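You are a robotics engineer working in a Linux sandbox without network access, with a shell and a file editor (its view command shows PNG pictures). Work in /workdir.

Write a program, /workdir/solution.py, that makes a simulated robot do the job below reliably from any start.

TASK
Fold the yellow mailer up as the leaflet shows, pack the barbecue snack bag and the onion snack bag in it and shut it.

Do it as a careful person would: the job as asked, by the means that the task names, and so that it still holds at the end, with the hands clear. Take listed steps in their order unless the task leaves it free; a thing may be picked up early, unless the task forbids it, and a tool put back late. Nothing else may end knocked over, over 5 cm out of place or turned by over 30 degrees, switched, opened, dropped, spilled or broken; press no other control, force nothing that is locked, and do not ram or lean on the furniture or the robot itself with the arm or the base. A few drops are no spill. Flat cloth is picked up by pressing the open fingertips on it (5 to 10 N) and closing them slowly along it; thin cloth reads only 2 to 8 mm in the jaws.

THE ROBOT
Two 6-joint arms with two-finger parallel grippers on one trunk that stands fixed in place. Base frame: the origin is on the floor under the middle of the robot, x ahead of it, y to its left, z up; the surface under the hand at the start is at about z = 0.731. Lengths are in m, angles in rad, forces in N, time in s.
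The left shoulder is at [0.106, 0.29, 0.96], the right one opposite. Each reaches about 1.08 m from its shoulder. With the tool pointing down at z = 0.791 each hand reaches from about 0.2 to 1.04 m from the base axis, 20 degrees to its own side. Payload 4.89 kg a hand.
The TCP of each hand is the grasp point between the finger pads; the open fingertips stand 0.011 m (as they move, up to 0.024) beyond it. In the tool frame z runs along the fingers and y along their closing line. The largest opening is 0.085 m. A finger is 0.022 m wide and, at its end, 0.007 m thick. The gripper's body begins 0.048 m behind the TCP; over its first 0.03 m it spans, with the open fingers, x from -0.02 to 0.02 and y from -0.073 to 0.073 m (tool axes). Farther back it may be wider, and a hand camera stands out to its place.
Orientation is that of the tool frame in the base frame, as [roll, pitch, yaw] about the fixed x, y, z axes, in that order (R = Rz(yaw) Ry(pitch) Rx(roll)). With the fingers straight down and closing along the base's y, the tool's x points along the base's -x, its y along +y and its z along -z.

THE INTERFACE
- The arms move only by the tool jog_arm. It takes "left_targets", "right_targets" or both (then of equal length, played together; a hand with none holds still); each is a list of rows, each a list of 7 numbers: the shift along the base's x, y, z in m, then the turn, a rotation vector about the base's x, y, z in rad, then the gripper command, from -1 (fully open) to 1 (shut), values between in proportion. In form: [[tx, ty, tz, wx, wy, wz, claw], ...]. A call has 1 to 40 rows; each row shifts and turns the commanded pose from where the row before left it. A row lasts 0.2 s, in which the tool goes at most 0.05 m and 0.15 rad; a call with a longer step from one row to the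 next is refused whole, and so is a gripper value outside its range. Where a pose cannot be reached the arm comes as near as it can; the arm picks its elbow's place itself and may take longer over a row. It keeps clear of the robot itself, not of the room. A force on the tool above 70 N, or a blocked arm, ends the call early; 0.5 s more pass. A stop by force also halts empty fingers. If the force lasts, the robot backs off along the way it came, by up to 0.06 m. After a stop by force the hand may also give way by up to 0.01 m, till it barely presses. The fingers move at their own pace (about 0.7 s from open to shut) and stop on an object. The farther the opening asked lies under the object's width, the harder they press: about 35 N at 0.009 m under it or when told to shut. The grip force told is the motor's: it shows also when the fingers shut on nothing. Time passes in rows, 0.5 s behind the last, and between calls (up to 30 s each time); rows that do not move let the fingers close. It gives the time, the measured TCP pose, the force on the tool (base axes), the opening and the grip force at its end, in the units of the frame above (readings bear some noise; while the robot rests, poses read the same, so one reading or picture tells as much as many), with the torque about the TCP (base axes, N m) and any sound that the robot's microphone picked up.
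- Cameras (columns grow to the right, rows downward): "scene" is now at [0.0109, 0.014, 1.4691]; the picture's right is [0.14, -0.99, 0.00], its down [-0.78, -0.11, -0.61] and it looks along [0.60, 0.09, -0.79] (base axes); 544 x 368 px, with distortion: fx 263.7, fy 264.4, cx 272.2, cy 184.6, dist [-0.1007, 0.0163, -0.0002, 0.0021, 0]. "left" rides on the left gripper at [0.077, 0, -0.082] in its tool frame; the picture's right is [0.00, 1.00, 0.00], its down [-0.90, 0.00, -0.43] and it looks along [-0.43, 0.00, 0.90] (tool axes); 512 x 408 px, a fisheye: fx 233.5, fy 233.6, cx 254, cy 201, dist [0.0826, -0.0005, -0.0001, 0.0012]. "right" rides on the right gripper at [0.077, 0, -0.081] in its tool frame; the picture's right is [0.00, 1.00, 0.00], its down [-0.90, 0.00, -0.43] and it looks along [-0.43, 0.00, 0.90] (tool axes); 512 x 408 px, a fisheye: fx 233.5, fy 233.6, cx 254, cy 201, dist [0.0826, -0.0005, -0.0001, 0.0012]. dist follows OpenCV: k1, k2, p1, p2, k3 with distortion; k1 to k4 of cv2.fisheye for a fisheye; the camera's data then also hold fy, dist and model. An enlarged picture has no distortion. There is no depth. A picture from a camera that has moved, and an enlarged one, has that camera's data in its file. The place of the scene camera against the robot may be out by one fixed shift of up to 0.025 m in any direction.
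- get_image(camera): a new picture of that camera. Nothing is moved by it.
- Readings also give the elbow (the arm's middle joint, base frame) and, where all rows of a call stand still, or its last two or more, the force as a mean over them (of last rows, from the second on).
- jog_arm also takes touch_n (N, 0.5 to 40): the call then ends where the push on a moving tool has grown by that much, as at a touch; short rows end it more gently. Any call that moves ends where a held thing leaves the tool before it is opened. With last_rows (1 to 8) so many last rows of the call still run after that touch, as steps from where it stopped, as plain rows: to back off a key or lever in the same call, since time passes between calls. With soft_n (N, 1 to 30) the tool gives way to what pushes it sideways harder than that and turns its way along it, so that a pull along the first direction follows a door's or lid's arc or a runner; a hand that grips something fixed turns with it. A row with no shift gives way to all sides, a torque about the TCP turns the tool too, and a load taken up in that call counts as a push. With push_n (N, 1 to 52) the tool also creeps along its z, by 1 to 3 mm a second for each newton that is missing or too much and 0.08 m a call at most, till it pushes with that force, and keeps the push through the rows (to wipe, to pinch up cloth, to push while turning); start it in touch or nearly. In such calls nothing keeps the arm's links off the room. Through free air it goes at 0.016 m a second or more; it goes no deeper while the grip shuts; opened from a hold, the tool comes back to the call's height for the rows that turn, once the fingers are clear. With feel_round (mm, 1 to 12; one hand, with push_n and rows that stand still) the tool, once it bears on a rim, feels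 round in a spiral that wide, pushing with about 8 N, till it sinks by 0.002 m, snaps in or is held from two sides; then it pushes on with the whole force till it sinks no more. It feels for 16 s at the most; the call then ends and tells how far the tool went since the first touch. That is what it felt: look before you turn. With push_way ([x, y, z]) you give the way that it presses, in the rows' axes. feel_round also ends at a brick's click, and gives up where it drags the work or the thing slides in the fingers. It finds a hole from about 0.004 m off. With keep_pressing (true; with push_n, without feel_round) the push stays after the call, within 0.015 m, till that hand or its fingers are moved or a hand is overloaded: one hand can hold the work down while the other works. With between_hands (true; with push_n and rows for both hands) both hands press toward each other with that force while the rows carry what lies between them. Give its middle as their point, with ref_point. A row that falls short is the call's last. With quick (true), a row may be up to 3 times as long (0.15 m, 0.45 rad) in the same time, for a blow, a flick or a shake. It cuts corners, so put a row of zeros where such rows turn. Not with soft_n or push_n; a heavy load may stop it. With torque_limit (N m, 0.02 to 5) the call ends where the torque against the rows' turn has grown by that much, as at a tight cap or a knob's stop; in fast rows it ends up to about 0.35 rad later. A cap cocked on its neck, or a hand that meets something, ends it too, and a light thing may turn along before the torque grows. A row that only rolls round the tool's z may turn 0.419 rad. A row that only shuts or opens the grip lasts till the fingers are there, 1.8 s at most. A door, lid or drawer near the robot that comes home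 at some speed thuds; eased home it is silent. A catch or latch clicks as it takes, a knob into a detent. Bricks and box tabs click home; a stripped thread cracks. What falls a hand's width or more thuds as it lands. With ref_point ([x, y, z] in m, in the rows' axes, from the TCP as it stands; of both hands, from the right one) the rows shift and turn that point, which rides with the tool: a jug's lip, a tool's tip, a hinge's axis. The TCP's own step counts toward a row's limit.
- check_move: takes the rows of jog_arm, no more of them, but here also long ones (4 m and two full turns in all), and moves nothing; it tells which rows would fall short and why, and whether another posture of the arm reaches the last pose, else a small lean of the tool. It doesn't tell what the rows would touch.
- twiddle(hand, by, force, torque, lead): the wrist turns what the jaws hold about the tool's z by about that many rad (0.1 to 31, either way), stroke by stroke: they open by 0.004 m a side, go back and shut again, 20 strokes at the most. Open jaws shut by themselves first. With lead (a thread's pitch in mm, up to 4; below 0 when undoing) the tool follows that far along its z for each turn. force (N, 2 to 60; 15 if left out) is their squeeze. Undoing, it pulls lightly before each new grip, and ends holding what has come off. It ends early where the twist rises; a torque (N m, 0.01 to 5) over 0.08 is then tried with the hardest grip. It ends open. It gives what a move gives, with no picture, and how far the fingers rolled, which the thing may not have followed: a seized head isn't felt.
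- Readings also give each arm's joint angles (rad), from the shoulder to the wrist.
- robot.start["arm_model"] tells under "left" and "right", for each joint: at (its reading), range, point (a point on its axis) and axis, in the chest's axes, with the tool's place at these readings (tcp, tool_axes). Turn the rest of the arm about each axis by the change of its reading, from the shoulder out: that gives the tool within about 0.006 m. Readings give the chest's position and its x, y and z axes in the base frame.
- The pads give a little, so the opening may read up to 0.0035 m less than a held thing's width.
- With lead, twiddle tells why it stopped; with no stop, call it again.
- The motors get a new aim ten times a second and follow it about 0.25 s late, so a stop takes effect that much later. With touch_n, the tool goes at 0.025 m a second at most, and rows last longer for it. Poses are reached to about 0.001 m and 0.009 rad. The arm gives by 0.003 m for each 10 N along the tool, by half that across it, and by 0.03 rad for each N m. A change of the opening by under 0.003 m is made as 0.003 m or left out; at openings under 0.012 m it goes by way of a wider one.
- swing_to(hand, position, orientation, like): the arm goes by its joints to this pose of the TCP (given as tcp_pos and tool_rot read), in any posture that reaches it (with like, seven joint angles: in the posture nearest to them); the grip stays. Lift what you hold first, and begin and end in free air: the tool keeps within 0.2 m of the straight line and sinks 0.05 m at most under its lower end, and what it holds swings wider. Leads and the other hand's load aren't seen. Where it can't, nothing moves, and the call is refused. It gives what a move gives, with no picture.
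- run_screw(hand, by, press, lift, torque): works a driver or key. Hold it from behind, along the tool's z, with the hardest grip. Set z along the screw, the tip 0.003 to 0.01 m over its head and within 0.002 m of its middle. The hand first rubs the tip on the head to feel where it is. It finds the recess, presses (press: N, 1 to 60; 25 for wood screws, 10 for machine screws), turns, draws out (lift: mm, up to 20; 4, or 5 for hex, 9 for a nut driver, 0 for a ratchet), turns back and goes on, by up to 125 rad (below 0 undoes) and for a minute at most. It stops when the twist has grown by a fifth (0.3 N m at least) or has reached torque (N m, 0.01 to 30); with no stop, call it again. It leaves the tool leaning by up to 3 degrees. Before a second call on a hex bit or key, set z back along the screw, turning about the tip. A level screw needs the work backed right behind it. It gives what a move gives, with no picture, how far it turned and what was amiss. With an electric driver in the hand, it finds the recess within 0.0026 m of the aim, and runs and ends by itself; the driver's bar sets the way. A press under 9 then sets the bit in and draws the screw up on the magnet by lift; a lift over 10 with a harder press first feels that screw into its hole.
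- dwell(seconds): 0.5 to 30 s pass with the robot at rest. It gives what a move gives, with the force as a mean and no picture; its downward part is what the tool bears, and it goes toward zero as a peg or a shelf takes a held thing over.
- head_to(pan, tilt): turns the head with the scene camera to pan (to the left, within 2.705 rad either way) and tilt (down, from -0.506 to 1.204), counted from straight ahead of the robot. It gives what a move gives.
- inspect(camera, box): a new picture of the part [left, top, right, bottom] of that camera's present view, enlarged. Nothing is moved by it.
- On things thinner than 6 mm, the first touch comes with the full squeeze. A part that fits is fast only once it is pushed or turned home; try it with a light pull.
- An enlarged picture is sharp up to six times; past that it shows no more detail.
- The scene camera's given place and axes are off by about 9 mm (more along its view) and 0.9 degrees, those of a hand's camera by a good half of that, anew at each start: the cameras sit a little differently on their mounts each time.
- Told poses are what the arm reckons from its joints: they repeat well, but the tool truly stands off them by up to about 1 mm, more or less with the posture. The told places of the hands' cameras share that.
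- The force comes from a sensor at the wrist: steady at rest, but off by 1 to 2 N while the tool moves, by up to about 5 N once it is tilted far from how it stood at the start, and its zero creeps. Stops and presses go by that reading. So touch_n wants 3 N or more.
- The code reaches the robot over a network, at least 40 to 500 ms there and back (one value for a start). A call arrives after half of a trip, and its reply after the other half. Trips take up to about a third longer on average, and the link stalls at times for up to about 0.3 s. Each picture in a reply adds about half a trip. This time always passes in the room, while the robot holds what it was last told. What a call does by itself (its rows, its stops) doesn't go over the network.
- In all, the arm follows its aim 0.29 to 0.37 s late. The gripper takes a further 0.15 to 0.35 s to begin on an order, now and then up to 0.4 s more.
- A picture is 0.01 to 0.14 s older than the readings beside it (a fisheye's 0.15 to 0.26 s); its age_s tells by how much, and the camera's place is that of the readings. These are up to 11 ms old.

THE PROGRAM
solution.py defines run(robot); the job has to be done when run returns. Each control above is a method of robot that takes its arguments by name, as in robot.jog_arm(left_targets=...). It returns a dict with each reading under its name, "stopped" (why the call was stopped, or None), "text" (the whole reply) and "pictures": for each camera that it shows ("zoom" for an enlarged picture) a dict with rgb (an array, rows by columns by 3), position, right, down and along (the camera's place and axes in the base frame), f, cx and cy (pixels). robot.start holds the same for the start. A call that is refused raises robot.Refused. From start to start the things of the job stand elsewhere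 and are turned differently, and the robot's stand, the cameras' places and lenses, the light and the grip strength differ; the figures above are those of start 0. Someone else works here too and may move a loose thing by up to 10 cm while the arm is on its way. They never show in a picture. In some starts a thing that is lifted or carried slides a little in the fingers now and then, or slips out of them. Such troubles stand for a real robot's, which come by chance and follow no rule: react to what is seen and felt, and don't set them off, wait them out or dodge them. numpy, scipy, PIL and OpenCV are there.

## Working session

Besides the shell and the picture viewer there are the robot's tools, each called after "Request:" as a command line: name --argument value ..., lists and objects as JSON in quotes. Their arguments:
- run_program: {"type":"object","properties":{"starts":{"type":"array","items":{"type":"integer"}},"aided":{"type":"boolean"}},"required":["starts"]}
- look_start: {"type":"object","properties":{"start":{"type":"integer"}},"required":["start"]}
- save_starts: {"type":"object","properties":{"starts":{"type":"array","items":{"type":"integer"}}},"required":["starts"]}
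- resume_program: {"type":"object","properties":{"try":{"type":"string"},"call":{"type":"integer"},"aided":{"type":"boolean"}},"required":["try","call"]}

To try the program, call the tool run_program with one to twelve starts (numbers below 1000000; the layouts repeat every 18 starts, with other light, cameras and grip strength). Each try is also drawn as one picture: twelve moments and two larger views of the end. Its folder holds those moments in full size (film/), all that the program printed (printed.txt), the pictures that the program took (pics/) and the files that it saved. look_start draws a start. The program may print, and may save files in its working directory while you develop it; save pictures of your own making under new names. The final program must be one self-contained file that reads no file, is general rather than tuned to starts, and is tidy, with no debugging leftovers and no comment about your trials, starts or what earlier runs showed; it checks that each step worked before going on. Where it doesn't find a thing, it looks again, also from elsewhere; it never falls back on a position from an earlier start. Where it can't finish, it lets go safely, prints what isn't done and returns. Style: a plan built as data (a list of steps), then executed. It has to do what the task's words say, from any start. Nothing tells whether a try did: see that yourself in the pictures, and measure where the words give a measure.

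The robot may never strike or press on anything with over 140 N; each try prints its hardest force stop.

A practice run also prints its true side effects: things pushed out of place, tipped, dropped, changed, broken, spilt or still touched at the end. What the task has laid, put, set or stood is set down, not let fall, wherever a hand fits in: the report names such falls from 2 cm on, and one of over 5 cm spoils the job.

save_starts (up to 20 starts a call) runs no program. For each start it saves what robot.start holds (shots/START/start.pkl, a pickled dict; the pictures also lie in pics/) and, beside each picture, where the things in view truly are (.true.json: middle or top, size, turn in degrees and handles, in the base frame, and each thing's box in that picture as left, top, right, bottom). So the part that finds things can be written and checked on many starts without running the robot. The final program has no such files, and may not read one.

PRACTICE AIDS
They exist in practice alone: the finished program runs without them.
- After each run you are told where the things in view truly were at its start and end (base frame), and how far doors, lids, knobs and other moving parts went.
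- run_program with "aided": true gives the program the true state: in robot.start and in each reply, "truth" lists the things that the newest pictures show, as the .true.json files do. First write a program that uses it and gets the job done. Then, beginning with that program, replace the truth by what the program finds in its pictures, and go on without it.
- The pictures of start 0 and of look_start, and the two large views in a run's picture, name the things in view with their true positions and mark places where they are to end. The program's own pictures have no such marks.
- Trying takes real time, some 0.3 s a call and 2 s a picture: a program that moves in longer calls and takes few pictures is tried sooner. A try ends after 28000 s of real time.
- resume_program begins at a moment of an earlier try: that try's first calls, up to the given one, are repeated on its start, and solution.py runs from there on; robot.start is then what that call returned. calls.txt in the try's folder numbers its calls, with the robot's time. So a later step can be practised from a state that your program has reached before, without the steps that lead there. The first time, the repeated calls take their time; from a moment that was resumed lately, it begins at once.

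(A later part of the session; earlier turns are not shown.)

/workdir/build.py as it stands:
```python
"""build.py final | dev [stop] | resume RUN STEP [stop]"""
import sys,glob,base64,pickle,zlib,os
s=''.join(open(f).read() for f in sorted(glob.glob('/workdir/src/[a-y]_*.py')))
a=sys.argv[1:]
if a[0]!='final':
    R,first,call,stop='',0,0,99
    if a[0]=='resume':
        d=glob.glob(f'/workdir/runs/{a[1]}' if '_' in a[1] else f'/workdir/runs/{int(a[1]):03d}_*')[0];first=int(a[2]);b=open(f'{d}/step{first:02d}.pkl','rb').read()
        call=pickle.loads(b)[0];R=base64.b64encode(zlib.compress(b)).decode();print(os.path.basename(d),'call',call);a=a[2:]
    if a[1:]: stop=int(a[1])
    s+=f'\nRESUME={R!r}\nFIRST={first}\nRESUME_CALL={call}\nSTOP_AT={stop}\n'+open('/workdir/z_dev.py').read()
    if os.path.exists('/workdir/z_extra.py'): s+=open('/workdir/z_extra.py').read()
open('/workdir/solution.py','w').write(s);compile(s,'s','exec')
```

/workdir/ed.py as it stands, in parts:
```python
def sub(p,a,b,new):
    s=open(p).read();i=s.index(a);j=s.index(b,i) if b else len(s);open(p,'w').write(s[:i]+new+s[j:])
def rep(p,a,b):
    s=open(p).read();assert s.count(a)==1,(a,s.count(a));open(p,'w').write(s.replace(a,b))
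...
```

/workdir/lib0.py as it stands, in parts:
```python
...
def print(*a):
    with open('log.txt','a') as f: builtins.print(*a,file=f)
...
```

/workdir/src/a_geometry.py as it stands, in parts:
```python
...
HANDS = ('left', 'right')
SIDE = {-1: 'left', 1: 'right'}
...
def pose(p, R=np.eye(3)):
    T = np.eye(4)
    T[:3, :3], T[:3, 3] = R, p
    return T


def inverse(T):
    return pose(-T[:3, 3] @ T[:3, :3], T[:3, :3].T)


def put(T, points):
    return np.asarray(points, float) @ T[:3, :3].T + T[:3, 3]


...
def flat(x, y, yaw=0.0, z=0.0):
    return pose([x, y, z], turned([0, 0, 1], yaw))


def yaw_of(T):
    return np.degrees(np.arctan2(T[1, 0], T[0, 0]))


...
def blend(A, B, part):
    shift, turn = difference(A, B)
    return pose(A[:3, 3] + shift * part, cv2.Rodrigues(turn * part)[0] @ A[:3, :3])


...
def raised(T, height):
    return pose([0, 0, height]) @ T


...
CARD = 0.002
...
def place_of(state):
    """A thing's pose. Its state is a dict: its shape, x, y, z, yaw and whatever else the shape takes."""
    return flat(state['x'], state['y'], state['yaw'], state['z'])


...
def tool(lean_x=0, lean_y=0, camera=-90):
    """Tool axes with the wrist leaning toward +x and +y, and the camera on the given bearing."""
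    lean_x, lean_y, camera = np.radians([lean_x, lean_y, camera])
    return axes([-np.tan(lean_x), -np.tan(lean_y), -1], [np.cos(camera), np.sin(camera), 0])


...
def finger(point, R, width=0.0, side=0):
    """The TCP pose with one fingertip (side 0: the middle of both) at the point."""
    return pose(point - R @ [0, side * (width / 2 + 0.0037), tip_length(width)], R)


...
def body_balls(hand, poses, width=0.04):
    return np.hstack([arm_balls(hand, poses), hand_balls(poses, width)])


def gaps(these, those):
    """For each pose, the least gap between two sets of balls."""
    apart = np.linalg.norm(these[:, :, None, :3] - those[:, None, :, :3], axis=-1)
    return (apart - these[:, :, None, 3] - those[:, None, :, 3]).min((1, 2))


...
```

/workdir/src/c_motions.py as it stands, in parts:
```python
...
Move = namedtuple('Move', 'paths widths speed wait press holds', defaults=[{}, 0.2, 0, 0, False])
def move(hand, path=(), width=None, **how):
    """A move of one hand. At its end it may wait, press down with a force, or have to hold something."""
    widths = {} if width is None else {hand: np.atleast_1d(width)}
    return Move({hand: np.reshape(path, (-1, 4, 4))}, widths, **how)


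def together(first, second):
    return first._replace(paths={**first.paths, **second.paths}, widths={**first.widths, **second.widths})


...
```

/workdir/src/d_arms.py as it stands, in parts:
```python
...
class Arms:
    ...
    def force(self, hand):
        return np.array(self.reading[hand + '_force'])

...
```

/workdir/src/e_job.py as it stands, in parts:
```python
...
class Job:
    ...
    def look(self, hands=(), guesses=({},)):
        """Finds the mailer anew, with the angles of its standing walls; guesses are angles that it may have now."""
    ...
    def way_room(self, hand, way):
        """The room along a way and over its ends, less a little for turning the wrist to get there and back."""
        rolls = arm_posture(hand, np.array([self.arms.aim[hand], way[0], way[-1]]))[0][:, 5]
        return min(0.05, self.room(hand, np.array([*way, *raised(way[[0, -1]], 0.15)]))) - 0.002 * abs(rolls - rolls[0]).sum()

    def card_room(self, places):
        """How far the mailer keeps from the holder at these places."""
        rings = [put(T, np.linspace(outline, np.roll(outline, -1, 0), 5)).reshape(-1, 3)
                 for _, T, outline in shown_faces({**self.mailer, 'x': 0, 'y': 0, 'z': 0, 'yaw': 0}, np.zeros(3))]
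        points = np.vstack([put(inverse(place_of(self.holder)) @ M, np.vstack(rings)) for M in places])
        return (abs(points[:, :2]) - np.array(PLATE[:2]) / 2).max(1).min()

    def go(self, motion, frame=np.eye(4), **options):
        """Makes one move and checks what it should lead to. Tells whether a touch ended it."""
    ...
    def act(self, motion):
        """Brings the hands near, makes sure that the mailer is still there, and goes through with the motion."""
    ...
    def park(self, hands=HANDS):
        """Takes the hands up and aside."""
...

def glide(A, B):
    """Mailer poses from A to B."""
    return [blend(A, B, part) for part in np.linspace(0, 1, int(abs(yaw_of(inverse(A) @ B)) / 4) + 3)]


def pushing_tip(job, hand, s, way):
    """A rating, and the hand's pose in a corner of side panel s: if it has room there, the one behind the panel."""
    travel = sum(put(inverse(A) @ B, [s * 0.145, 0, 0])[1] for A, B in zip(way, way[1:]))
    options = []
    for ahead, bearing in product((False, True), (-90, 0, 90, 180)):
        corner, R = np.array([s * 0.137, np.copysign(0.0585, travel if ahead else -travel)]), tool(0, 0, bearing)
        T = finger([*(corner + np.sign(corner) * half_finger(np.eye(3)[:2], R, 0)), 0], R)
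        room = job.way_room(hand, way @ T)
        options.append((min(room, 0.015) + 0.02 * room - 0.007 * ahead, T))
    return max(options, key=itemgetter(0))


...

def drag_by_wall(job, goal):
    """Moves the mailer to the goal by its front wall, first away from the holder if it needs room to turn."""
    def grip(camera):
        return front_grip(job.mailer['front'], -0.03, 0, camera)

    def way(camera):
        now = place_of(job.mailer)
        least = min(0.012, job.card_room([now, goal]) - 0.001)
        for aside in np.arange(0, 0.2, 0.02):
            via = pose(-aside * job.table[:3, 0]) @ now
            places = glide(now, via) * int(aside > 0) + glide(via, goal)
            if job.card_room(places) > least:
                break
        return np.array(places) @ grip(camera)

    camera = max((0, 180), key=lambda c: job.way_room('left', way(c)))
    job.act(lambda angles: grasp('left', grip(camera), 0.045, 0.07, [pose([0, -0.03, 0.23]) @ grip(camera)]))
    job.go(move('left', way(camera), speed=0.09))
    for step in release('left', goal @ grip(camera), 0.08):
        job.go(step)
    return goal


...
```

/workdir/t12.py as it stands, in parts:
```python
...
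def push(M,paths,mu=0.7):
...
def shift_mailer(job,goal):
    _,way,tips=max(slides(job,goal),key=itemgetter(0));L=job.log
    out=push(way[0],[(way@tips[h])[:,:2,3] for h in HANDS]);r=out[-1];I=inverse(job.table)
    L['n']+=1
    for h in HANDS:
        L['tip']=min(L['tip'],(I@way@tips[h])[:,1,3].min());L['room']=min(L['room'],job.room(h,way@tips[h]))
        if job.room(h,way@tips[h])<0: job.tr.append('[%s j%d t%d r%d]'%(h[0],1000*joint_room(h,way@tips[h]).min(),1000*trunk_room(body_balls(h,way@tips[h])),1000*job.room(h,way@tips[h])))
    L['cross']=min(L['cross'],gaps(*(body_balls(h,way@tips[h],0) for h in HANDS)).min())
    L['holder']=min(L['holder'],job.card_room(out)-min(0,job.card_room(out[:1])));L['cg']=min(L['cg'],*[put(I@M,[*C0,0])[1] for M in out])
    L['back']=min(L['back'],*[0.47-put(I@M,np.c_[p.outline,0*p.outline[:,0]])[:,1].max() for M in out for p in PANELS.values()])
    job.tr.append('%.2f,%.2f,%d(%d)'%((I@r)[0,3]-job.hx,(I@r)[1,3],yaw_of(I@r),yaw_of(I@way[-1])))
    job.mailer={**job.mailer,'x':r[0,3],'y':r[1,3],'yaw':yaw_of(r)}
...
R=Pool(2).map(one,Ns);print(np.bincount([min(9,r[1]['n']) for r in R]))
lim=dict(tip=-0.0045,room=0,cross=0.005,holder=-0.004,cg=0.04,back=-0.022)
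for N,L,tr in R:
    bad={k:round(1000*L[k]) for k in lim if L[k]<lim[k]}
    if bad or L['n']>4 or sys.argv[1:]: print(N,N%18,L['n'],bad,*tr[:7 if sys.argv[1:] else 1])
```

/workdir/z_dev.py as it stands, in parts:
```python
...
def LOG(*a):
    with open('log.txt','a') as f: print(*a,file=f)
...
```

```bash
cd /workdir && grep -n "0\.17\b" old/*.py d1.py d2.py p1.py | cut -c1-200 | head; python3 - <<'E'
s=open('/workdir/runs/012_start13/solution.py').read()
i=s.rfind('def run');print(s[i-900:i+1500])
E
cat runs/011_start13/log.txt | tail -12 | cut -c1-200; grep -h "true\|truly" runs/012_start13/printed.txt | head
```

```text
old/d2.py:82:    go(b,h,[A(s*0.2,0.17,y=-0.03),A(0.056,0.16,y=-0.02),A(0.056,0.085)]);view(b);bag(b,n,'over')
old/d3.py:23:    go(b,h,[M@finger([0.17,-0.02,0.25],tool(25,0,-45)),T@BACK(0.08),UP(0.008)@T],0.04)
old/d3.py:29:    go(b,h,[M@finger([-0.17,0,0.29],tool(-10,0,-150)),UP(0.1)@P(0)],w);go(b,h,P(0),v=0.06);view(b);brief(b,0,*LN);b.st(h,'',M)
old/d3.py:39:    go(b,h,[b.cmd[h]@BACK(0.1),M@finger([0.17,-0.05,0.2],tool(35,-10,0)),T@BACK(0.08),UP(0.008)@T],0.04)
old/e6.py:22:    b.move(left=L([-0.17,0.08,0.1]),right=L([0.17,0.08,0.25]))
old/e6.py:23:    b.move(left=L([-0.17,0.08,0.01]),right=L([0.17,0.08,0.01]))
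old/e6.py:24:    b.move(left=L([-0.17,0.08,-0.002]),right=L([0.17,0.08,-0.002]),v=0.02)
old/e6.py:25:    b.move(left=L([-0.17,-0.0,-0.002]),right=L([0.17,-0.0,-0.002]),v=0.06);b.st('left','',M);b.st('right','',M);b.ang()
old/e6.py:26:    b.move(left=L([-0.17,0,0.1]),right=L([0.17,0,0.1]))
old/e7.py:7:    b.move(right=[Q([0.2,0.1,0.17]),Q([0.1,0.26,0.1]),Q([0.1,0.26,0.008])])
(6) and link points for a tool pose; None if out of reach."""
    S=np.array([1,-1,1.]) if hand=='left' else np.ones(3)
    p,x,z=T[:3,3]*S,T[:3,0]*S,T[:3,2]*S
    B=np.array([0.06,-0.42,0.96]);up=np.array([0,0,1.])
    W=p-0.242*z;r=W-B
    h=np.arctan2(r[1],r[0])-np.arcsin(min(1,0.134/np.hypot(r[0],r[1])))
    e=np.array([np.cos(h),np.sin(h),0]);n=np.array([-e[1],e[0],0])
    q5=np.arccos(np.clip(z@n,-1,1));phi=np.arctan2(-z@e,-z[2])
    u=np.cos(phi)*e-np.sin(phi)*up
    V=W-0.1*u;a,c=(V-B)@e,(V-B)[2];D=np.hypot(a,c)
    q3=np.arccos(np.clip((D*D-0.425**2-0.392**2)/(2*0.425*0.392),-1,1))
    q1=np.arctan2(a,c)-np.arctan2(0.392*np.sin(q3),0.425+0.392*np.cos(q3))
    q6=np.arctan2(np.cross(-u,x)@z,-u@x)
    E=B+0.425*(np.sin(q1)*e+np.cos(q1)*up)
    pts=np.array([B+0.138*n,E+0.138*n,E+0.007*n,V-0.127*n,V,W,p-0.1*z,p])*S
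    return np.array([h,q1,q3,q1+q3-phi,q5,q6]),pts,D
import pickle
def run(robot):
    b=Bot(robot);rng=np.random.default_rng(0);out=[]
    b.move(left=pose([0.6,0.1,0.85],axes([0,0,-1],[-1,0,0])),right=pose([0.55,-0.3,1.0],axes([0,0,-1],[-1,0,0])),wl=0,wr=0)
    def row(A,B):return [*map(float,B[:3,3]-A[:3,3]),*map(float,Rot.from_matrix(B[:3,:3]@A[:3,:3].T).as_rotvec()),1]
    def rnd(mx,c=0,sp=np.pi):
        t=np.radians(rng.uniform(0,mx));a=c+rng.uniform(-sp,sp)
        z=[np.sin(t)*np.cos(a),np.sin(t)*np.sin(a),-np.cos(t)]
        return rot(z,rng.uniform(-100,100))@axes(z,[-1,0,0])
    for j in range(12):
        c=np.array([0.6,0.1,0.87]);Lp=pose(c,rnd(50,-np.pi/2,1.5));b.move(left=Lp)
        for i in range(15):
            a=rng.uniform(-0.9,0.9)
            R=rnd(50,np.pi/2,1.5);p=c+rng.uniform(-0.03,0.03,3)
            A=pose(p-0.3*np.array([np.sin(a),np.cos(a),0]),R);B=pose(p,R)
            r=robot.check_move(right_targets=[row(b.cmd['right'],A),row(A,B)])
            out.append((Lp,A,B,r['text']))
    pickle.dump(out,open('probe.pkl','wb'))
    M=b.mailer()
    d=lambda v:pose(M[:3,:3]@np.array(v,float))
    L=lambda p:M@tip(p,[0,0,-1],[0,-1,0])
    b.move(left=L([-0.17,0.08,0.1]),right=L([0.17,0.08,0.25]))
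    b.move(left=L([-0.17,0.08,0.01]),right=L([0.17,0.08,0.01]))
    b.move(left=L([-0.17,0.08,-0.002]),right=L([0.17,0.08,-0.002]),v=0.02)
    b.move(left=L([-0.17,-0.0,-0.002]),right=L([0.17,-0.0,-0.002]),v=0.06);b.st('left','',M);b.st('right','',M);b.ang()
    b.move(left=L([-0.17,0,0.1]),right=L([0.17,0,0.1]))
    M=b.mail
[0.278 0.155 1.72  1.872 1.57  0.278] [0.278, 0.155, 0.0, 1.721, 1.873, 1.569, 0.279]
[-0.094  0.35   1.435  1.786  1.57  -0.094] [-0.094, 0.351, 0.0, 1.435, 1.785, 1.571, -0.094]
dict_keys(['stopped', 'text', 'left hand would fall short', 'truth', 'pictures']) left hand would fall short: row 2 (row 2: the arm would meet the robot's body; short by 0.403 m and 0.0 rad; no clear 
dict_keys(['stopped', 'text', 'right hand would fall short', 'truth', 'pictures']) right hand would fall short: row 2 (row 2: the arm would meet the robot's body; short by 0.471 m and 0.0 rad; no clea
dict_keys(['stopped', 'text', 'every row is in reach', 'truth', 'pictures']) every row is in reach 0.5124111175537109
every row is in reach 20.208930015563965
every row is in reach 20.387980937957764
every row is in reach 20.53815722465515
```

```bash
cd /workdir && cat > z_extra.py <<'E'
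def perform(job,step):
    arms=job.arms
    for k,(F,w,lean,v) in enumerate(((4,0,0,0.04),(9,0,0,0.04),(16,0,0,0.04),(9,0.05,0,0.04),(9,0,20,0.04),(9,0,0,0.015),(9,0.085,0,0.08),(9,0.05,25,0.04))):
        A=place_of(job.mailer);B=pose(job.table[:3,0]*0.05*(-1)**(k+1))@A@flat(0,0,8*(-1)**(k+1))
        tips={'left':finger([-0.03,0.16,CARD],tool(-lean,0,180),w),'right':finger([0.13,0,CARD],tool(lean,0,180),w)}
        def both(places,z,**how): return together(*(move(h,places@raised(tips[h],z+0.011*np.sin(np.radians(lean))),w,**how) for h in HANDS))
        job.go(both(A,0.03));job.go(both(A,0.006,speed=0.08));job.go(both(A,-0.001,speed=0.02,wait=0.4,press=F))
        held={h:inverse(A)@arms.aim[h] for h in HANDS};way=np.array(glide(A,B))
        job.go(Move({h:way@held[h] for h in HANDS},speed=v))
        f=[arms.force(h) for h in HANDS]
        job.go(both(B,0.05));job.mailer={**job.mailer,'x':B[0,3],'y':B[1,3],'yaw':yaw_of(B)};job.look()
        N=place_of(job.mailer)
        LOG('DRAG',F,w,lean,v,*f,[(1000*((N-A)@tips[h])[:2,3]).round().tolist()+(1000*((B-A)@tips[h])[:2,3]).round().tolist() for h in HANDS])
    raise SystemExit
E
python3 build.py resume 072_start36 1
```

```text
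072_start36 call 25
```

Request:
resume_program --try "072_start36" --call 25 --aided true

```text
start 36: the program ran to its end; ended at 146 s after 72 calls; force stops 0; side effects: none; picture: runs/075_start36/film.png
truly, at the start (base frame, m): yellow mailer middle [0.519, 0.26, 0.739], turned -25.0 degrees; barbecue snack bag middle [0.618, -0.052, 0.805], turned 11.0 degrees; yellow mailer inside top [0.521, 0.264, 0.74], turned -25.0 degrees; onion snack bag middle [0.605, 0.013, 0.805], turned 11.0 degrees; yellow mailer left back ear middle [0.459, 0.388, 0.739], turned to 0.0 degrees (shut 90.0, open 0.0); yellow mailer left lid wing middle [0.502, 0.471, 0.739], turned to 0.0 degrees (shut 90.0, open 0.0); wooden bag holder middle [0.611, -0.02, 0.762], turned 11.0 degrees; yellow mailer back wall middle [0.558, 0.344, 0.739], turned to -0.0 degrees (shut 90.0, open 0.0); yellow mailer lid middle [0.597, 0.426, 0.739], turned to 0.0 degrees (shut 90.0, open 0.0); yellow mailer left outer wall middle [0.409, 0.312, 0.739], turned to -0.0 degrees (shut 90.0, open 0.0); yellow mailer left wall top middle [0.374, 0.328, 0.739], turned to -0.0 degrees (shut 90.0, open 0.0); yellow mailer left inner wall middle [0.34, 0.344, 0.739], turned to -0.0 degrees (shut 90.0, open 0.0); bag spout middle [0.735, -0.199, 0.771], turned -86.0 degrees; yellow mailer tuck flap middle [0.634, 0.505, 0.739], turned to -0.0 degrees (shut 90.0, open 0.0); yellow mailer right front ear middle [0.58, 0.133, 0.739], turned to -0.0 degrees (shut 90.0, open 0.0); yellow mailer left front ear middle [0.383, 0.224, 0.739], turned to -0.0 degrees (shut 90.0, open 0.0)
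truly, at the end (base frame, m): yellow mailer middle [0.526, 0.271, 0.74], turned -26.0 degrees; barbecue snack bag middle [0.618, -0.052, 0.805], turned 11.0 degrees; yellow mailer inside top [0.528, 0.275, 0.741], turned -26.0 degrees; onion snack bag middle [0.605, 0.013, 0.805], turned 11.0 degrees; yellow mailer right wall top middle [0.67, 0.2, 0.74], turned to 0.2 degrees (shut 90.0, open 0.0); yellow mailer right outer wall middle [0.636, 0.217, 0.74], turned to -0.0 degrees (shut 90.0, open 0.0); yellow mailer lid middle [0.607, 0.435, 0.74], turned to 0.0 degrees (shut 90.0, open 0.0); yellow mailer right inner wall middle [0.704, 0.184, 0.74], turned to -0.0 degrees (shut 90.0, open 0.0); yellow mailer back wall middle [0.567, 0.354, 0.74], turned to -0.0 degrees (shut 90.0, open 0.0); yellow mailer left lid wing middle [0.513, 0.482, 0.74], turned to 0.1 degrees (shut 90.0, open 0.0); yellow mailer right front ear middle [0.583, 0.142, 0.74], turned to 0.0 degrees (shut 90.0, open 0.0); yellow mailer left back ear middle [0.469, 0.4, 0.74], turned to 0.1 degrees (shut 90.0, open 0.0); yellow mailer right back ear middle [0.663, 0.304, 0.74], turned to 0.1 degrees (shut 90.0, open 0.0); yellow mailer tuck flap middle [0.646, 0.514, 0.74], turned to 0.0 degrees (shut 90.0, open 0.0); yellow mailer right lid wing middle [0.701, 0.389, 0.74], turned to 0.1 degrees (shut 90.0, open 0.0); yellow mailer front wall middle [0.486, 0.189, 0.74], turned to 0.0 degrees (shut 90.0, open 0.0)
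truly, parts that move: yellow mailer left back ear turns from 90 (shut) to 0 (open) degrees: 0 at the start, 0 to 0.1 on the way, 0.1 at the end; yellow mailer left lid wing turns from 90 (shut) to 0 (open) degrees: 0 at the start, 0 to 0.1 on the way, 0.1 at the end; yellow mailer back wall turns from 90 (shut) to 0 (open) degrees: -0 at the start, -0 to -0 on the way, -0 at the end; yellow mailer lid turns from 90 (shut) to 0 (open) degrees: 0 at the start, 0 to 0 on the way, 0 at the end; yellow mailer left outer wall turns from 90 (shut) to 0 (open) degrees: -0 at the start, -0 to -0 on the way, 0 at the end; yellow mailer left wall top turns from 90 (shut) to 0 (open) degrees: -0 at the start, -0 to -0 on the way, -0 at the end; yellow mailer left inner wall turns from 90 (shut) to 0 (open) degrees: -0 at the start, -0 to -0 on the way, -0 at the end; yellow mailer tuck flap turns from 90 (shut) to 0 (open) degrees: -0 at the start, -0 to -0 on the way, 0 at the end
```

```bash
cd /workdir && grep -v "jump\|look" runs/075_start36/log.txt | cut -c1-220
```

```text
  press left 4.1 -> 4.1 of 3.9 dz 0.0
  press right 3.2 -> 3.2 of 4.2 dz 0.0
DRAG 4 0 0 0.04 [-0.6 -2.   3.1] [ 0.9 -2.4  4.1] [[16.0, 40.0, 18.0, 43.0], [-10.0, 32.0, -13.0, 34.0]]
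  press left 2.7 -> 10.3 of 9.5 dz -2.4
  press right 3.1 -> 8.2 of 9.3 dz -2.2
DRAG 9 0 0 0.04 [0.9 4.6 9.5] [-1.2  3.5  7.8] [[-15.0, -38.0, -18.0, -43.0], [10.0, -30.0, 12.0, -34.0]]
  press left 4.0 -> 19.0 of 16.6 dz -5.6
     > 47 F [18.7, 11.8] w 0.0 0.0
     > 48 F [18.7, 15.7] w 0.0 0.0
  press right 2.9 -> 15.2 of 16.0 dz -6.6
     > 49 F [19.7, 14.8] w 0.0 0.0
DRAG 16 0 0 0.04 [-4.  -7.9 17.6] [ 2.4 -5.3 13.6] [[18.0, 39.0, 18.0, 43.0], [-10.0, 31.0, -13.0, 34.0]]
  press left 3.0 -> 9.9 of 9.1 dz -2.2
     > 57 F [10.1, 9.4] w 0.0507 0.0507
  press right 4.3 -> 9.3 of 9.4 dz -3.1
DRAG 9 0.05 0 0.04 [1.5 3.3 5.9] [-1.4  3.3  8. ] [[-13.0, -36.0, -18.0, -43.0], [13.0, -28.0, 12.0, -34.0]]
  press left 3.6 -> 7.7 of 9.0 dz -1.9
  press right 2.8 -> 8.1 of 8.9 dz -2.2
DRAG 9 0 20 0.04 [-0.5 -3.2  8. ] [ 3.7 -4.1  7.1] [[17.0, 39.0, 18.0, 43.0], [-10.0, 30.0, -13.0, 33.0]]
  press left 2.9 -> 7.3 of 9.5 dz -2.4
  press right 3.3 -> 7.8 of 9.4 dz -2.2
DRAG 9 0 0 0.015 [1.6 3.1 8.5] [-0.7  3.7  6. ] [[-14.0, -36.0, -18.0, -43.0], [11.0, -29.0, 12.0, -34.0]]
  press left 3.2 -> 7.5 of 9.1 dz -2.1
  press right 2.8 -> 8.4 of 9.1 dz -3.2
DRAG 9 0.085 0 0.08 [-0.8 -2.7  6.9] [ 2.9 -3.7  9. ] [[16.0, 38.0, 18.0, 42.0], [-11.0, 30.0, -13.0, 34.0]]
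  press left 2.4 -> 7.2 of 8.5 dz -2.2
  press right 2.6 -> 7.9 of 8.9 dz -3.4
DRAG 9 0.05 25 0.04 [2.  2.9 6.2] [-1.9  1.9  7.1] [[-14.0, -36.0, -18.0, -44.0], [13.0, -27.0, 13.0, -33.0]]
END t=145 
BAGS ('bar', array([ 225., -249.,   66.]), 37, 0) ('oni', array([ 185., -197.,   66.]), 37, 0)
```

```bash
cd /workdir && cat > z_extra.py <<'E'
def perform(job,step):
    arms=job.arms;H=place_of(job.mailer);G=job.table@flat(-0.1,0.11,0)
    for k,(F,w,cam,v) in enumerate(((8,0.07,180,0.06),(8,0.07,180,0.06),(14,0.07,180,0.06),(14,0.04,180,0.06),(5,0.085,180,0.06),(8,0.07,-90,0.12))):
        A=place_of(job.mailer);B=(G,H)[k%2];B[2,3]=A[2,3]
        T=finger([0,0.03,CARD],tool(0,0,cam),w)
        job.go(move('left',raised(T,0.03),w),A);job.go(move('left',raised(T,0.006),speed=0.08),A);job.go(move('left',raised(T,-0.002),speed=0.02,wait=0.4,press=F),A)
        held=inverse(A)@arms.aim['left'];way=np.array(glide(A,B));m0=arms.reading['left_moment']
        job.go(move('left',way@held,speed=v))
        f=arms.force('left');m1=arms.reading['left_moment']
        job.go(move('left',raised(T,0.05)),B);job.mailer={**job.mailer,'x':B[0,3],'y':B[1,3],'yaw':yaw_of(B)};job.look()
        N=place_of(job.mailer)
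        LOG('DRAG',F,w,cam,v,f,m0,m1,(1000*((N-A)@T)[:2,3]).round(),(1000*((B-A)@T)[:2,3]).round(),round(yaw_of(inverse(A)@N),1),round(yaw_of(inverse(A)@B),1))
    raise SystemExit
E
python3 build.py resume 072_start36 1; python3 t12.py 0 1 2 3 4 5 6 7 8 9 10 11 12 13 14 15 16 17 | cut -c1-150
```

```text
072_start36 call 25
[ 0 12  4  1  0  1]
0 0 2 {'tip': -15} -0.29,0.15,60 -0.36,0.15,26(0) -0.32,0.10,0(0)
1 1 1 {} -0.28,0.14,-5 -0.38,0.10,0(0)
2 2 1 {} -0.36,0.17,-6 -0.38,0.10,0(0)
3 3 3 {} -0.31,0.19,-49 -0.28,0.17,-33(0) -0.28,0.16,-27(0) -0.32,0.10,0(0)
4 4 2 {} -0.39,0.19,-1 -0.38,0.10,0(0) -0.38,0.10,0(0)
5 5 2 {'tip': -6} -0.29,0.16,56 -0.38,0.13,15(0) -0.32,0.10,0(0)
6 6 2 {'tip': -5} -0.39,0.17,-61 -0.33,0.16,-30(0) -0.35,0.10,0(0)
7 7 1 {} -0.34,0.12,-11 -0.38,0.10,0(0)
8 8 1 {} -0.40,0.21,-39 -0.41,0.10,-2(0)
9 9 1 {} -0.33,0.15,-26 -0.32,0.10,0(0)
10 10 5 {'tip': -7} -0.33,0.17,-123 -0.36,0.16,-105(-104) -0.39,0.16,-90(-89) -0.52,0.16,-56(-54) -0.45,0.14,-17(0) -0.47,0.10,0(0)
11 11 1 {} -0.42,0.18,-23 -0.32,0.10,0(0)
12 12 1 {} -0.35,0.17,-38 -0.35,0.10,-1(0)
13 13 1 {} -0.30,0.16,-8 -0.38,0.10,0(0)
14 14 1 {} -0.33,0.19,-19 -0.32,0.10,0(0)
15 15 1 {} -0.43,0.18,-43 -0.53,0.10,0(0)
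16 16 1 {'tip': -14} -0.34,0.16,66 -0.53,0.10,1(0)
17 17 1 {} -0.35,0.17,-6 -0.44,0.10,0(0)
```

Request:
resume_program --try "072_start36" --call 25 --aided true

```text
start 36: the program ran to its end; ended at 121 s after 52 calls; force stops 0; side effects: none; picture: runs/076_start36/film.png
truly, at the start (base frame, m): yellow mailer middle [0.519, 0.26, 0.739], turned -25.0 degrees; barbecue snack bag middle [0.618, -0.052, 0.805], turned 11.0 degrees; yellow mailer inside top [0.521, 0.264, 0.74], turned -25.0 degrees; onion snack bag middle [0.605, 0.013, 0.805], turned 11.0 degrees; yellow mailer left back ear middle [0.459, 0.388, 0.739], turned to 0.0 degrees (shut 90.0, open 0.0); yellow mailer left lid wing middle [0.502, 0.471, 0.739], turned to 0.0 degrees (shut 90.0, open 0.0); wooden bag holder middle [0.611, -0.02, 0.762], turned 11.0 degrees; yellow mailer back wall middle [0.558, 0.344, 0.739], turned to -0.0 degrees (shut 90.0, open 0.0); yellow mailer lid middle [0.597, 0.426, 0.739], turned to 0.0 degrees (shut 90.0, open 0.0); yellow mailer left outer wall middle [0.409, 0.312, 0.739], turned to -0.0 degrees (shut 90.0, open 0.0); yellow mailer left wall top middle [0.374, 0.328, 0.739], turned to -0.0 degrees (shut 90.0, open 0.0); yellow mailer left inner wall middle [0.34, 0.344, 0.739], turned to -0.0 degrees (shut 90.0, open 0.0); bag spout middle [0.735, -0.199, 0.771], turned -86.0 degrees; yellow mailer tuck flap middle [0.634, 0.505, 0.739], turned to -0.0 degrees (shut 90.0, open 0.0); yellow mailer right front ear middle [0.58, 0.133, 0.739], turned to -0.0 degrees (shut 90.0, open 0.0); yellow mailer left front ear middle [0.383, 0.224, 0.739], turned to -0.0 degrees (shut 90.0, open 0.0)
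truly, at the end (base frame, m): yellow mailer middle [0.507, 0.274, 0.74], turned -35.0 degrees; barbecue snack bag middle [0.618, -0.052, 0.805], turned 11.0 degrees; yellow mailer inside top [0.509, 0.277, 0.741], turned -35.0 degrees; onion snack bag middle [0.605, 0.013, 0.805], turned 11.0 degrees; yellow mailer back wall middle [0.56, 0.349, 0.74], turned to 0.0 degrees (shut 90.0, open 0.0); yellow mailer right outer wall middle [0.607, 0.204, 0.74], turned to -0.0 degrees (shut 90.0, open 0.0); yellow mailer right back ear middle [0.648, 0.285, 0.74], turned to 0.0 degrees (shut 90.0, open 0.0); yellow mailer front wall middle [0.454, 0.199, 0.74], turned to 0.0 degrees (shut 90.0, open 0.0); yellow mailer left back ear middle [0.471, 0.411, 0.74], turned to 0.1 degrees (shut 90.0, open 0.0); yellow mailer left outer wall middle [0.408, 0.345, 0.74], turned to -0.0 degrees (shut 90.0, open 0.0); yellow mailer right wall top middle [0.638, 0.182, 0.739], turned to 0.0 degrees (shut 90.0, open 0.0); yellow mailer right front ear middle [0.543, 0.138, 0.74], turned to 0.0 degrees (shut 90.0, open 0.0); yellow mailer lid middle [0.613, 0.424, 0.74], turned to -0.0 degrees (shut 90.0, open 0.0); yellow mailer left front ear middle [0.367, 0.263, 0.74], turned to 0.0 degrees (shut 90.0, open 0.0); yellow mailer left wall top middle [0.376, 0.367, 0.739], turned to -0.0 degrees (shut 90.0, open 0.0); yellow mailer right lid wing middle [0.699, 0.363, 0.74], turned to 0.0 degrees (shut 90.0, open 0.0)
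truly, parts that move: yellow mailer left back ear turns from 90 (shut) to 0 (open) degrees: 0 at the start, 0 to 0.1 on the way, 0.1 at the end; yellow mailer left lid wing turns from 90 (shut) to 0 (open) degrees: 0 at the start, 0 to 0 on the way, 0 at the end; yellow mailer back wall turns from 90 (shut) to 0 (open) degrees: -0 at the start, -0 to -0 on the way, 0 at the end; yellow mailer lid turns from 90 (shut) to 0 (open) degrees: 0 at the start, 0 to 0 on the way, -0 at the end; yellow mailer left outer wall turns from 90 (shut) to 0 (open) degrees: -0 at the start, -0 to -0 on the way, -0 at the end; yellow mailer left wall top turns from 90 (shut) to 0 (open) degrees: -0 at the start, -0 to -0 on the way, -0 at the end; yellow mailer left inner wall turns from 90 (shut) to 0 (open) degrees: -0 at the start, -0 to -0 on the way, 0 at the end; yellow mailer tuck flap turns from 90 (shut) to 0 (open) degrees: -0 at the start, -0 to -0 on the way, -0 at the end
```

```bash
cd /workdir && grep -v "jump\|look" runs/076_start36/log.txt | cut -c1-220
```

```text
  press left 5.4 -> 7.3 of 9.0 dz -0.3
     > 31 F [2.3, 1.3] w 0.0703 0.0851 stopped in row 9 (left hand): the held thing left the tool; the commanded pose is now the measured one
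     > 33 F [0.8, 1.0] w 0.0703 0.0851 stopped in row 2 (left hand): the held thing left the tool; the commanded pose is now the measured one
DRAG 8 0.07 180 0.06 [ 2.3 -2.6  7.1] [0.04, 0.06, 0.0] [0.07, -0.01, 0.05] [-15.  41.] [-29.  73.] -9.3 -60.7
  press left 6.6 -> 6.6 of 8.3 dz 0.0
DRAG 8 0.07 180 0.06 [-1.3  2.9  5.6] [-0.08, 0.0, 0.01] [0.01, -0.05, 0.01] [ 12. -25.] [ 15. -41.] 3.2 9.3
  press left 6.2 -> 13.1 of 14.7 dz -2.5
     > 49 F [0.5, 0.9] w 0.07 0.0851 stopped in row 2 (left hand): the held thing left the tool; the commanded pose is now the measured one
DRAG 14 0.07 180 0.06 [ 2.4 -4.   9.4] [-0.08, 0.07, 0.0] [0.04, -0.25, 0.0] [-13.  33.] [-26.  57.] -7.6 -54.6
  press left 5.3 -> 13.0 of 14.5 dz -2.5
DRAG 14 0.04 180 0.06 [-1.9  4.4 12.4] [-0.05, 0.13, 0.0] [0.24, -0.09, -0.05] [ 13. -33.] [ 17. -49.] 4.1 13.8
  press left 5.8 -> 5.8 of 5.6 dz 0.0
DRAG 5 0.085 180 0.06 [ 1.5 -2.1  5.2] [0.07, -0.1, 0.0] [0.08, -0.03, 0.03] [-9. 22.] [-25.  57.] -5.8 -51.1
  press left 8.6 -> 8.6 of 8.3 dz 0.0
DRAG 8 0.07 -90 0.12 [-1.6  2.5  8.5] [0.08, 0.02, -0.01] [0.02, 0.04, -0.15] [  5. -27.] [ 13. -38.] 5.1 15.4
END t=120 
BAGS ('bar', array([ 279., -202.,   66.]), 46, 0) ('oni', array([ 231., -157.,   66.]), 46, 0)
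```

```bash
cd /workdir && cat > z_extra.py <<'E'
def perform(job,step):
    arms=job.arms;H=place_of(job.mailer);G=job.table@flat(-0.08,0.15,30)
    for k,(F,l,r) in enumerate(((6,(-0.04,0.18),(0.13,0)),(6,(-0.04,0.18),(0.19,0)),(6,(-0.1,0.185),(0.11,-0.09)),(6,(-0.06,0.0),(0.19,0)),(6,(-0.05,0.09),(0.19,0)),(3,(-0.04,0.18),(0.13,0)),(12,(-0.04,0.18),(0.13,0)),(6,(-0.11,0.09),(0.13,0)),(6,(-0.04,0.18),None),(6,(-0.12,0),None),(6,(0,0.09),None),(6,(0,0.03),None))):
        A=place_of(job.mailer);B=(G,H)[k%2] if r else pose(job.table[:3,0]*0.05*(-1)**(k+1))@A;B[2,3]=A[2,3]
        tips={h:finger([*p,CARD],tool(0,0,180)) for h,p in zip(HANDS,(l,r)) if p}
        if not r: job.park(['right'])
        def both(places,z,**how): return Move({h:np.reshape(places@raised(tips[h],z),(-1,4,4)) for h in tips},{h:[0] for h in tips},**how)
        job.go(both(A,0.03));job.go(both(A,0.006,speed=0.08));job.go(both(A,-0.002,speed=0.02,wait=0.4,press=F))
        held={h:inverse(A)@arms.aim[h] for h in tips};way=np.array(glide(A,B))
        job.go(Move({h:way@held[h] for h in tips},speed=0.05))
        f=[arms.force(h) for h in tips]
        job.go(both(B,0.05));job.mailer={**job.mailer,'x':B[0,3],'y':B[1,3],'yaw':yaw_of(B)};job.look()
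        N=place_of(job.mailer)
        LOG('DRAG',F,l,r,*f,[(round(1000*np.linalg.norm(((N-B)@tips[h])[:2,3])),round(1000*np.linalg.norm(((B-A)@tips[h])[:2,3]))) for h in tips],round(yaw_of(inverse(A)@N),1),round(yaw_of(inverse(A)@B),1))
    raise SystemExit
E
python3 build.py resume 072_start36 1
```

```text
072_start36 call 25
```

Request:
resume_program --try "072_start36" --call 25

```text
start 36: the program ran to its end; ended at 174 s after 84 calls; force stops 0; side effects: none; picture: runs/077_start36/film.png
truly, at the start (base frame, m): yellow mailer middle [0.519, 0.26, 0.739], turned -25.0 degrees; barbecue snack bag middle [0.618, -0.052, 0.805], turned 11.0 degrees; yellow mailer inside top [0.521, 0.264, 0.74], turned -25.0 degrees; onion snack bag middle [0.605, 0.013, 0.805], turned 11.0 degrees; yellow mailer left back ear middle [0.459, 0.388, 0.739], turned to 0.0 degrees (shut 90.0, open 0.0); yellow mailer left lid wing middle [0.502, 0.471, 0.739], turned to 0.0 degrees (shut 90.0, open 0.0); wooden bag holder middle [0.611, -0.02, 0.762], turned 11.0 degrees; yellow mailer back wall middle [0.558, 0.344, 0.739], turned to -0.0 degrees (shut 90.0, open 0.0); yellow mailer lid middle [0.597, 0.426, 0.739], turned to 0.0 degrees (shut 90.0, open 0.0); yellow mailer left outer wall middle [0.409, 0.312, 0.739], turned to -0.0 degrees (shut 90.0, open 0.0); yellow mailer left wall top middle [0.374, 0.328, 0.739], turned to -0.0 degrees (shut 90.0, open 0.0); yellow mailer left inner wall middle [0.34, 0.344, 0.739], turned to -0.0 degrees (shut 90.0, open 0.0); bag spout middle [0.735, -0.199, 0.771], turned -86.0 degrees; yellow mailer tuck flap middle [0.634, 0.505, 0.739], turned to -0.0 degrees (shut 90.0, open 0.0); yellow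 mailer right front ear middle [0.58, 0.133, 0.739], turned to -0.0 degrees (shut 90.0, open 0.0); yellow mailer left front ear middle [0.383, 0.224, 0.739], turned to -0.0 degrees (shut 90.0, open 0.0)
truly, at the end (base frame, m): yellow mailer middle [0.519, 0.278, 0.74], turned -29.0 degrees; barbecue snack bag middle [0.618, -0.052, 0.805], turned 11.0 degrees; yellow mailer inside top [0.521, 0.282, 0.741], turned -29.0 degrees; onion snack bag middle [0.605, 0.013, 0.805], turned 11.0 degrees; yellow mailer back wall middle [0.564, 0.358, 0.74], turned to -0.0 degrees (shut 90.0, open 0.0); yellow mailer front wall middle [0.474, 0.198, 0.74], turned to 0.0 degrees (shut 90.0, open 0.0); yellow mailer right outer wall middle [0.625, 0.218, 0.74], turned to -0.0 degrees (shut 90.0, open 0.0); yellow mailer right back ear middle [0.658, 0.303, 0.74], turned to 0.0 degrees (shut 90.0, open 0.0); yellow mailer left outer wall middle [0.413, 0.338, 0.74], turned to -0.0 degrees (shut 90.0, open 0.0); yellow mailer left back ear middle [0.469, 0.41, 0.74], turned to 0.0 degrees (shut 90.0, open 0.0); yellow mailer right front ear middle [0.569, 0.146, 0.74], turned to 0.0 degrees (shut 90.0, open 0.0); yellow mailer right wall top middle [0.659, 0.199, 0.74], turned to 0.1 degrees (shut 90.0, open 0.0); yellow mailer left front ear middle [0.38, 0.253, 0.74], turned to 0.0 degrees (shut 90.0, open 0.0); yellow mailer left wall top middle [0.38, 0.357, 0.74], turned to 0.2 degrees (shut 90.0, open 0.0); yellow mailer lid middle [0.609, 0.437, 0.74], turned to -0.0 degrees (shut 90.0, open 0.0); yellow mailer right inner wall middle [0.692, 0.181, 0.74], turned to 0.0 degrees (shut 90.0, open 0.0)
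truly, parts that move: yellow mailer left back ear turns from 90 (shut) to 0 (open) degrees: 0 at the start, 0 to 0 on the way, 0 at the end; yellow mailer left lid wing turns from 90 (shut) to 0 (open) degrees: 0 at the start, 0 to 0 on the way, 0 at the end; yellow mailer back wall turns from 90 (shut) to 0 (open) degrees: -0 at the start, -0 to -0 on the way, -0 at the end; yellow mailer lid turns from 90 (shut) to 0 (open) degrees: 0 at the start, 0 to 0 on the way, -0 at the end; yellow mailer left outer wall turns from 90 (shut) to 0 (open) degrees: -0 at the start, -0 to -0 on the way, -0 at the end; yellow mailer left wall top turns from 90 (shut) to 0 (open) degrees: -0 at the start, -0 to 0.2 on the way, 0.2 at the end; yellow mailer left inner wall turns from 90 (shut) to 0 (open) degrees: -0 at the start, -0 to -0 on the way, 0 at the end; yellow mailer tuck flap turns from 90 (shut) to 0 (open) degrees: -0 at the start, -0 to -0 on the way, 0 at the end
```

```bash
cd /workdir && grep -v "jump\|look\|press" runs/077_start36/log.txt | cut -c1-220
```

```text
DRAG 6 (-0.04, 0.18) (0.13, 0) [-4.8 -0.4  8.7] [ 3.2 -0.9  5.1] [(21, 89), (11, 57)] -23.5 -30.7
DRAG 6 (-0.04, 0.18) (0.19, 0) [2.6 2.2 6.3] [-4.5 -0.7  6.9] [(13, 71), (15, 54)] 18.2 23.5
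DRAG 6 (-0.1, 0.185) (0.11, -0.09) [-4.4 -2.4 10. ] [ 2.  -1.6  4.9] [(10, 102), (6, 86)] -22.8 -25.4
DRAG 6 (-0.06, 0.0) (0.19, 0) [-0.6  3.3  9.2] [-3.6 -1.1  6.9] [(24, 101), (11, 65)] 20.7 28.1
DRAG 6 (-0.05, 0.09) (0.19, 0) [-0.8 -2.7  9.1] [ 2.5 -2.2  5.8] [(3, 63), (8, 61)] -21.2 -23.3
DRAG 3 (-0.04, 0.18) (0.13, 0) [2.2 2.2 5.8] [-1.4  1.5  5.7] [(18, 86), (8, 51)] 23.0 28.6
     > 67 F [12.9, 11.5] w 0.0 0.0
     > 68 F [15.5, 11.4] w 0.0 0.0
DRAG 12 (-0.04, 0.18) (0.13, 0) [-6.6 -0.2 14. ] [ 4.4 -2.8 10.1] [(11, 71), (7, 50)] -20.9 -25.1
DRAG 6 (-0.11, 0.09) (0.13, 0) [1.1 4.5 6.6] [-2.4  0.8  6.9] [(8, 104), (2, 50)] 24.7 26.5
DRAG 6 (-0.04, 0.18) None [-0.5 -4.6  9.8] [(8, 50)] -0.2 0.0
DRAG 6 (-0.12, 0) None [-1.5  2.8  6.1] [(3, 50)] -1.9 -0.0
DRAG 6 (0, 0.09) None [ 1.2 -3.7  7.9] [(2, 50)] -0.8 0.0
DRAG 6 (0, 0.03) None [-0.6  2.3  5.3] [(23, 50)] 0.3 0.0
END t=174 
```

```bash
cd /workdir && rm z_extra.py && cp -r src old/src_074 && cat ed.py && python3 - <<'E'
exec(open('/workdir/ed.py').read())
sub(E,'def pushing_tip(','def drag_by_wall(','''def pressing_tips(job, hand, way):
    """For each spot on the blank, a rating and the pose of the hand that presses on it along the way."""
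    for spot in SLIDING_SPOTS:
        tips = [finger([*spot, CARD], tool(0, 0, bearing)) for bearing in (-90, 0, 90, 180)]
        room, T = max(((job.way_room(hand, way @ T), T) for T in tips), key=itemgetter(0))
        inside = (inverse(job.table) @ way @ T)[:, 1, 3].min() - 0.02
        yield min(room, 2 * inside, 0.015) + 0.02 * room, T


def slides(job, goal):
    """Rated places to slide the blank to, the goal and stops before it, each with the poses of the hands."""
    now = place_of(job.mailer)
    x, yaw = put(inverse(goal), now[:3, 3])[0], yaw_of(inverse(goal) @ now)
    stops = [goal @ flat(x + aside, min(0.065, abs(yaw * part) / 900), yaw * part)
             for aside, part in product((-0.14, -0.08, -0.03, 0.05), (0.85, 0.6, 0.3, 0))]
    for stop in [goal, *stops]:
        way = np.array(glide(now, stop))
        crowding = max(0, min(0.012, job.card_room([now, goal])) - job.card_room(way))
        left_to_do = (stop is not goal) + abs(yaw_of(inverse(goal) @ stop)) / 20
        for pair in product(*(pressing_tips(job, hand, way) for hand in HANDS)):
            ratings, tips = zip(*pair)
            apart = gaps(*(body_balls(hand, way @ T, 0) for hand, T in zip(HANDS, tips))).min()
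            yield sum(ratings) + 2 * min(apart, 0.025) - 3 * crowding - 0.008 * left_to_do, stop, tips


def slide_blank(job, goal):
    """Slides the flat blank toward the goal under the fingertips of both hands."""
    _, stop, tips = max(slides(job, goal), key=itemgetter(0))

    def both(*heights, **how):
        return together(*(move(hand, [raised(T, z) for z in heights], 0, **how) for hand, T in zip(HANDS, tips)))

    job.act(lambda angles: [both(0.16, 0.05), both(0.008, speed=0.08), both(-0.002, speed=0.02, wait=0.4, press=6)])
    now = place_of(job.mailer)
    job.go(Move({hand: glide(now, stop) @ inverse(now) @ job.arms.aim[hand] for hand in HANDS}, speed=0.05))
    job.go(both(0.06), stop)
    return stop


''')
rep(E,'def glide(A, B):','''SLIDING_SPOTS = [(s * x, y) for s in SIDE for x, y in ((0.125, 0), (0.108, 0.09), (0.108, -0.09))]


def glide(A, B):''')
s=open('/workdir/t12.py').read()
s=s.replace("_,way,tips=max(slides(job,goal),key=itemgetter(0));L=job.log","t0=time.time();_,stop,tips=max(slides(job,goal),key=itemgetter(0));L=job.log;tips=dict(zip(HANDS,tips));way=np.array(glide(place_of(job.mailer),stop));job.tr.append('%.1fs'%(time.time()-t0))")
s=s.replace("out=push(way[0],[(way@tips[h])[:,:2,3] for h in HANDS]);","out=glide(way[0],blend(way[0],stop,0.9));").replace("tip=-0.0045","tip=0.022").replace("tr[:7 if","tr[:11 if")
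open('/workdir/t12.py','w').write(s)
E
python3 t12.py 0 1 2 3 4 5 6 7 8 9 10 11 12 13 14 15 16 17 | cut -c1-190; python3 t12.py | cut -c1-190
```

```text
def sub(p,a,b,new):
    s=open(p).read();i=s.index(a);j=s.index(b,i) if b else len(s);open(p,'w').write(s[:i]+new+s[j:])
def rep(p,a,b):
    s=open(p).read();assert s.count(a)==1,(a,s.count(a));open(p,'w').write(s.replace(a,b))
A,B,C,D,E,F=['src/'+n+'.py' for n in 'a_geometry b_vision c_motions d_arms e_job f_plan'.split()]
[ 0  3 14  1]
0 0 2 {} -0.29,0.15,60 1.2s -0.32,0.10,6(0) 1.0s -0.32,0.10,0(0)
1 1 1 {} -0.28,0.14,-5 0.9s -0.37,0.10,0(0)
2 2 2 {} -0.36,0.17,-6 1.0s -0.38,0.10,0(0) 0.9s -0.38,0.10,0(0)
3 3 2 {} -0.31,0.19,-49 1.2s -0.32,0.10,-4(0) 1.0s -0.32,0.10,0(0)
4 4 2 {'back': -25} -0.39,0.19,-1 1.0s -0.38,0.10,0(0) 1.0s -0.38,0.10,0(0)
5 5 2 {} -0.29,0.16,56 1.3s -0.32,0.10,5(0) 1.0s -0.32,0.10,0(0)
6 6 2 {} -0.39,0.17,-61 1.3s -0.38,0.10,-6(0) 1.1s -0.38,0.10,0(0)
7 7 1 {} -0.34,0.12,-11 1.1s -0.38,0.10,-1(0)
8 8 2 {} -0.40,0.21,-39 1.2s -0.41,0.11,-3(0) 1.2s -0.41,0.10,0(0)
9 9 1 {} -0.33,0.15,-26 1.1s -0.32,0.10,-2(0)
10 10 3 {} -0.33,0.17,-123 1.7s -0.46,0.14,-45(-37) 1.2s -0.47,0.10,-4(0) 1.0s -0.47,0.10,0(0)
11 11 2 {} -0.42,0.18,-23 1.1s -0.33,0.10,-2(0) 1.0s -0.32,0.10,0(0)
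12 12 2 {} -0.35,0.17,-38 1.1s -0.35,0.10,-3(0) 1.0s -0.35,0.10,0(0)
13 13 2 {} -0.30,0.16,-8 1.0s -0.37,0.10,0(0) 1.0s -0.38,0.10,0(0)
14 14 2 {} -0.33,0.19,-19 1.0s -0.32,0.10,-1(0) 0.9s -0.32,0.10,0(0)
15 15 2 {} -0.43,0.18,-43 1.2s -0.52,0.10,-4(0) 1.0s -0.53,0.10,0(0)
16 16 2 {} -0.34,0.16,66 1.3s -0.51,0.10,6(0) 1.0s -0.53,0.10,0(0)
17 17 2 {} -0.35,0.17,-6 0.9s -0.43,0.10,0(0) 0.9s -0.44,0.10,0(0)
[ 0 14 57  4  1]
4 4 2 {'back': -25} -0.39,0.19,-1
1012 4 2 {'back': -25} -0.39,0.19,-1
1030 4 2 {'back': -25} -0.39,0.19,-1
1048 4 2 {'back': -25} -0.39,0.19,-1
```

```bash
cd /workdir && python3 build.py dev 2 && cat sum.sh last.sh
```

```text
#!/bin/bash
# sum.sh RUN [width]
for d in runs/$1_*; do echo "=== $d"; grep -v -e '^## step' -e '^  look' -e '^  press' -e '^  pinch.* [23][0-9]\.[0-9]$' -e 'jump.*yellow.*fold_and_lock' -e 'F .* w 0.0 0.0[123].*stopped in row [34] (right' -e 'measure True' -e 'heard: click, click$' $d/log.txt | grep -v "jump.*yellow.*\(drag_by\|slide_bl\)" | grep -v "jump.*\(barbec\|onion\).*\(carry\|lay_over\|set_down\)" | grep -v "jump.*yellow.* [0-9] ..perform., .fold_and_lock" | cut -c1-${2:-220}; grep LOST $d/log.txt | cut -c1-150; done
cat $(ls -d runs/* | tail -1)/log.txt | sed "s/ | back=.*//; s/'//g" | cut -c1-${1:-170}
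```

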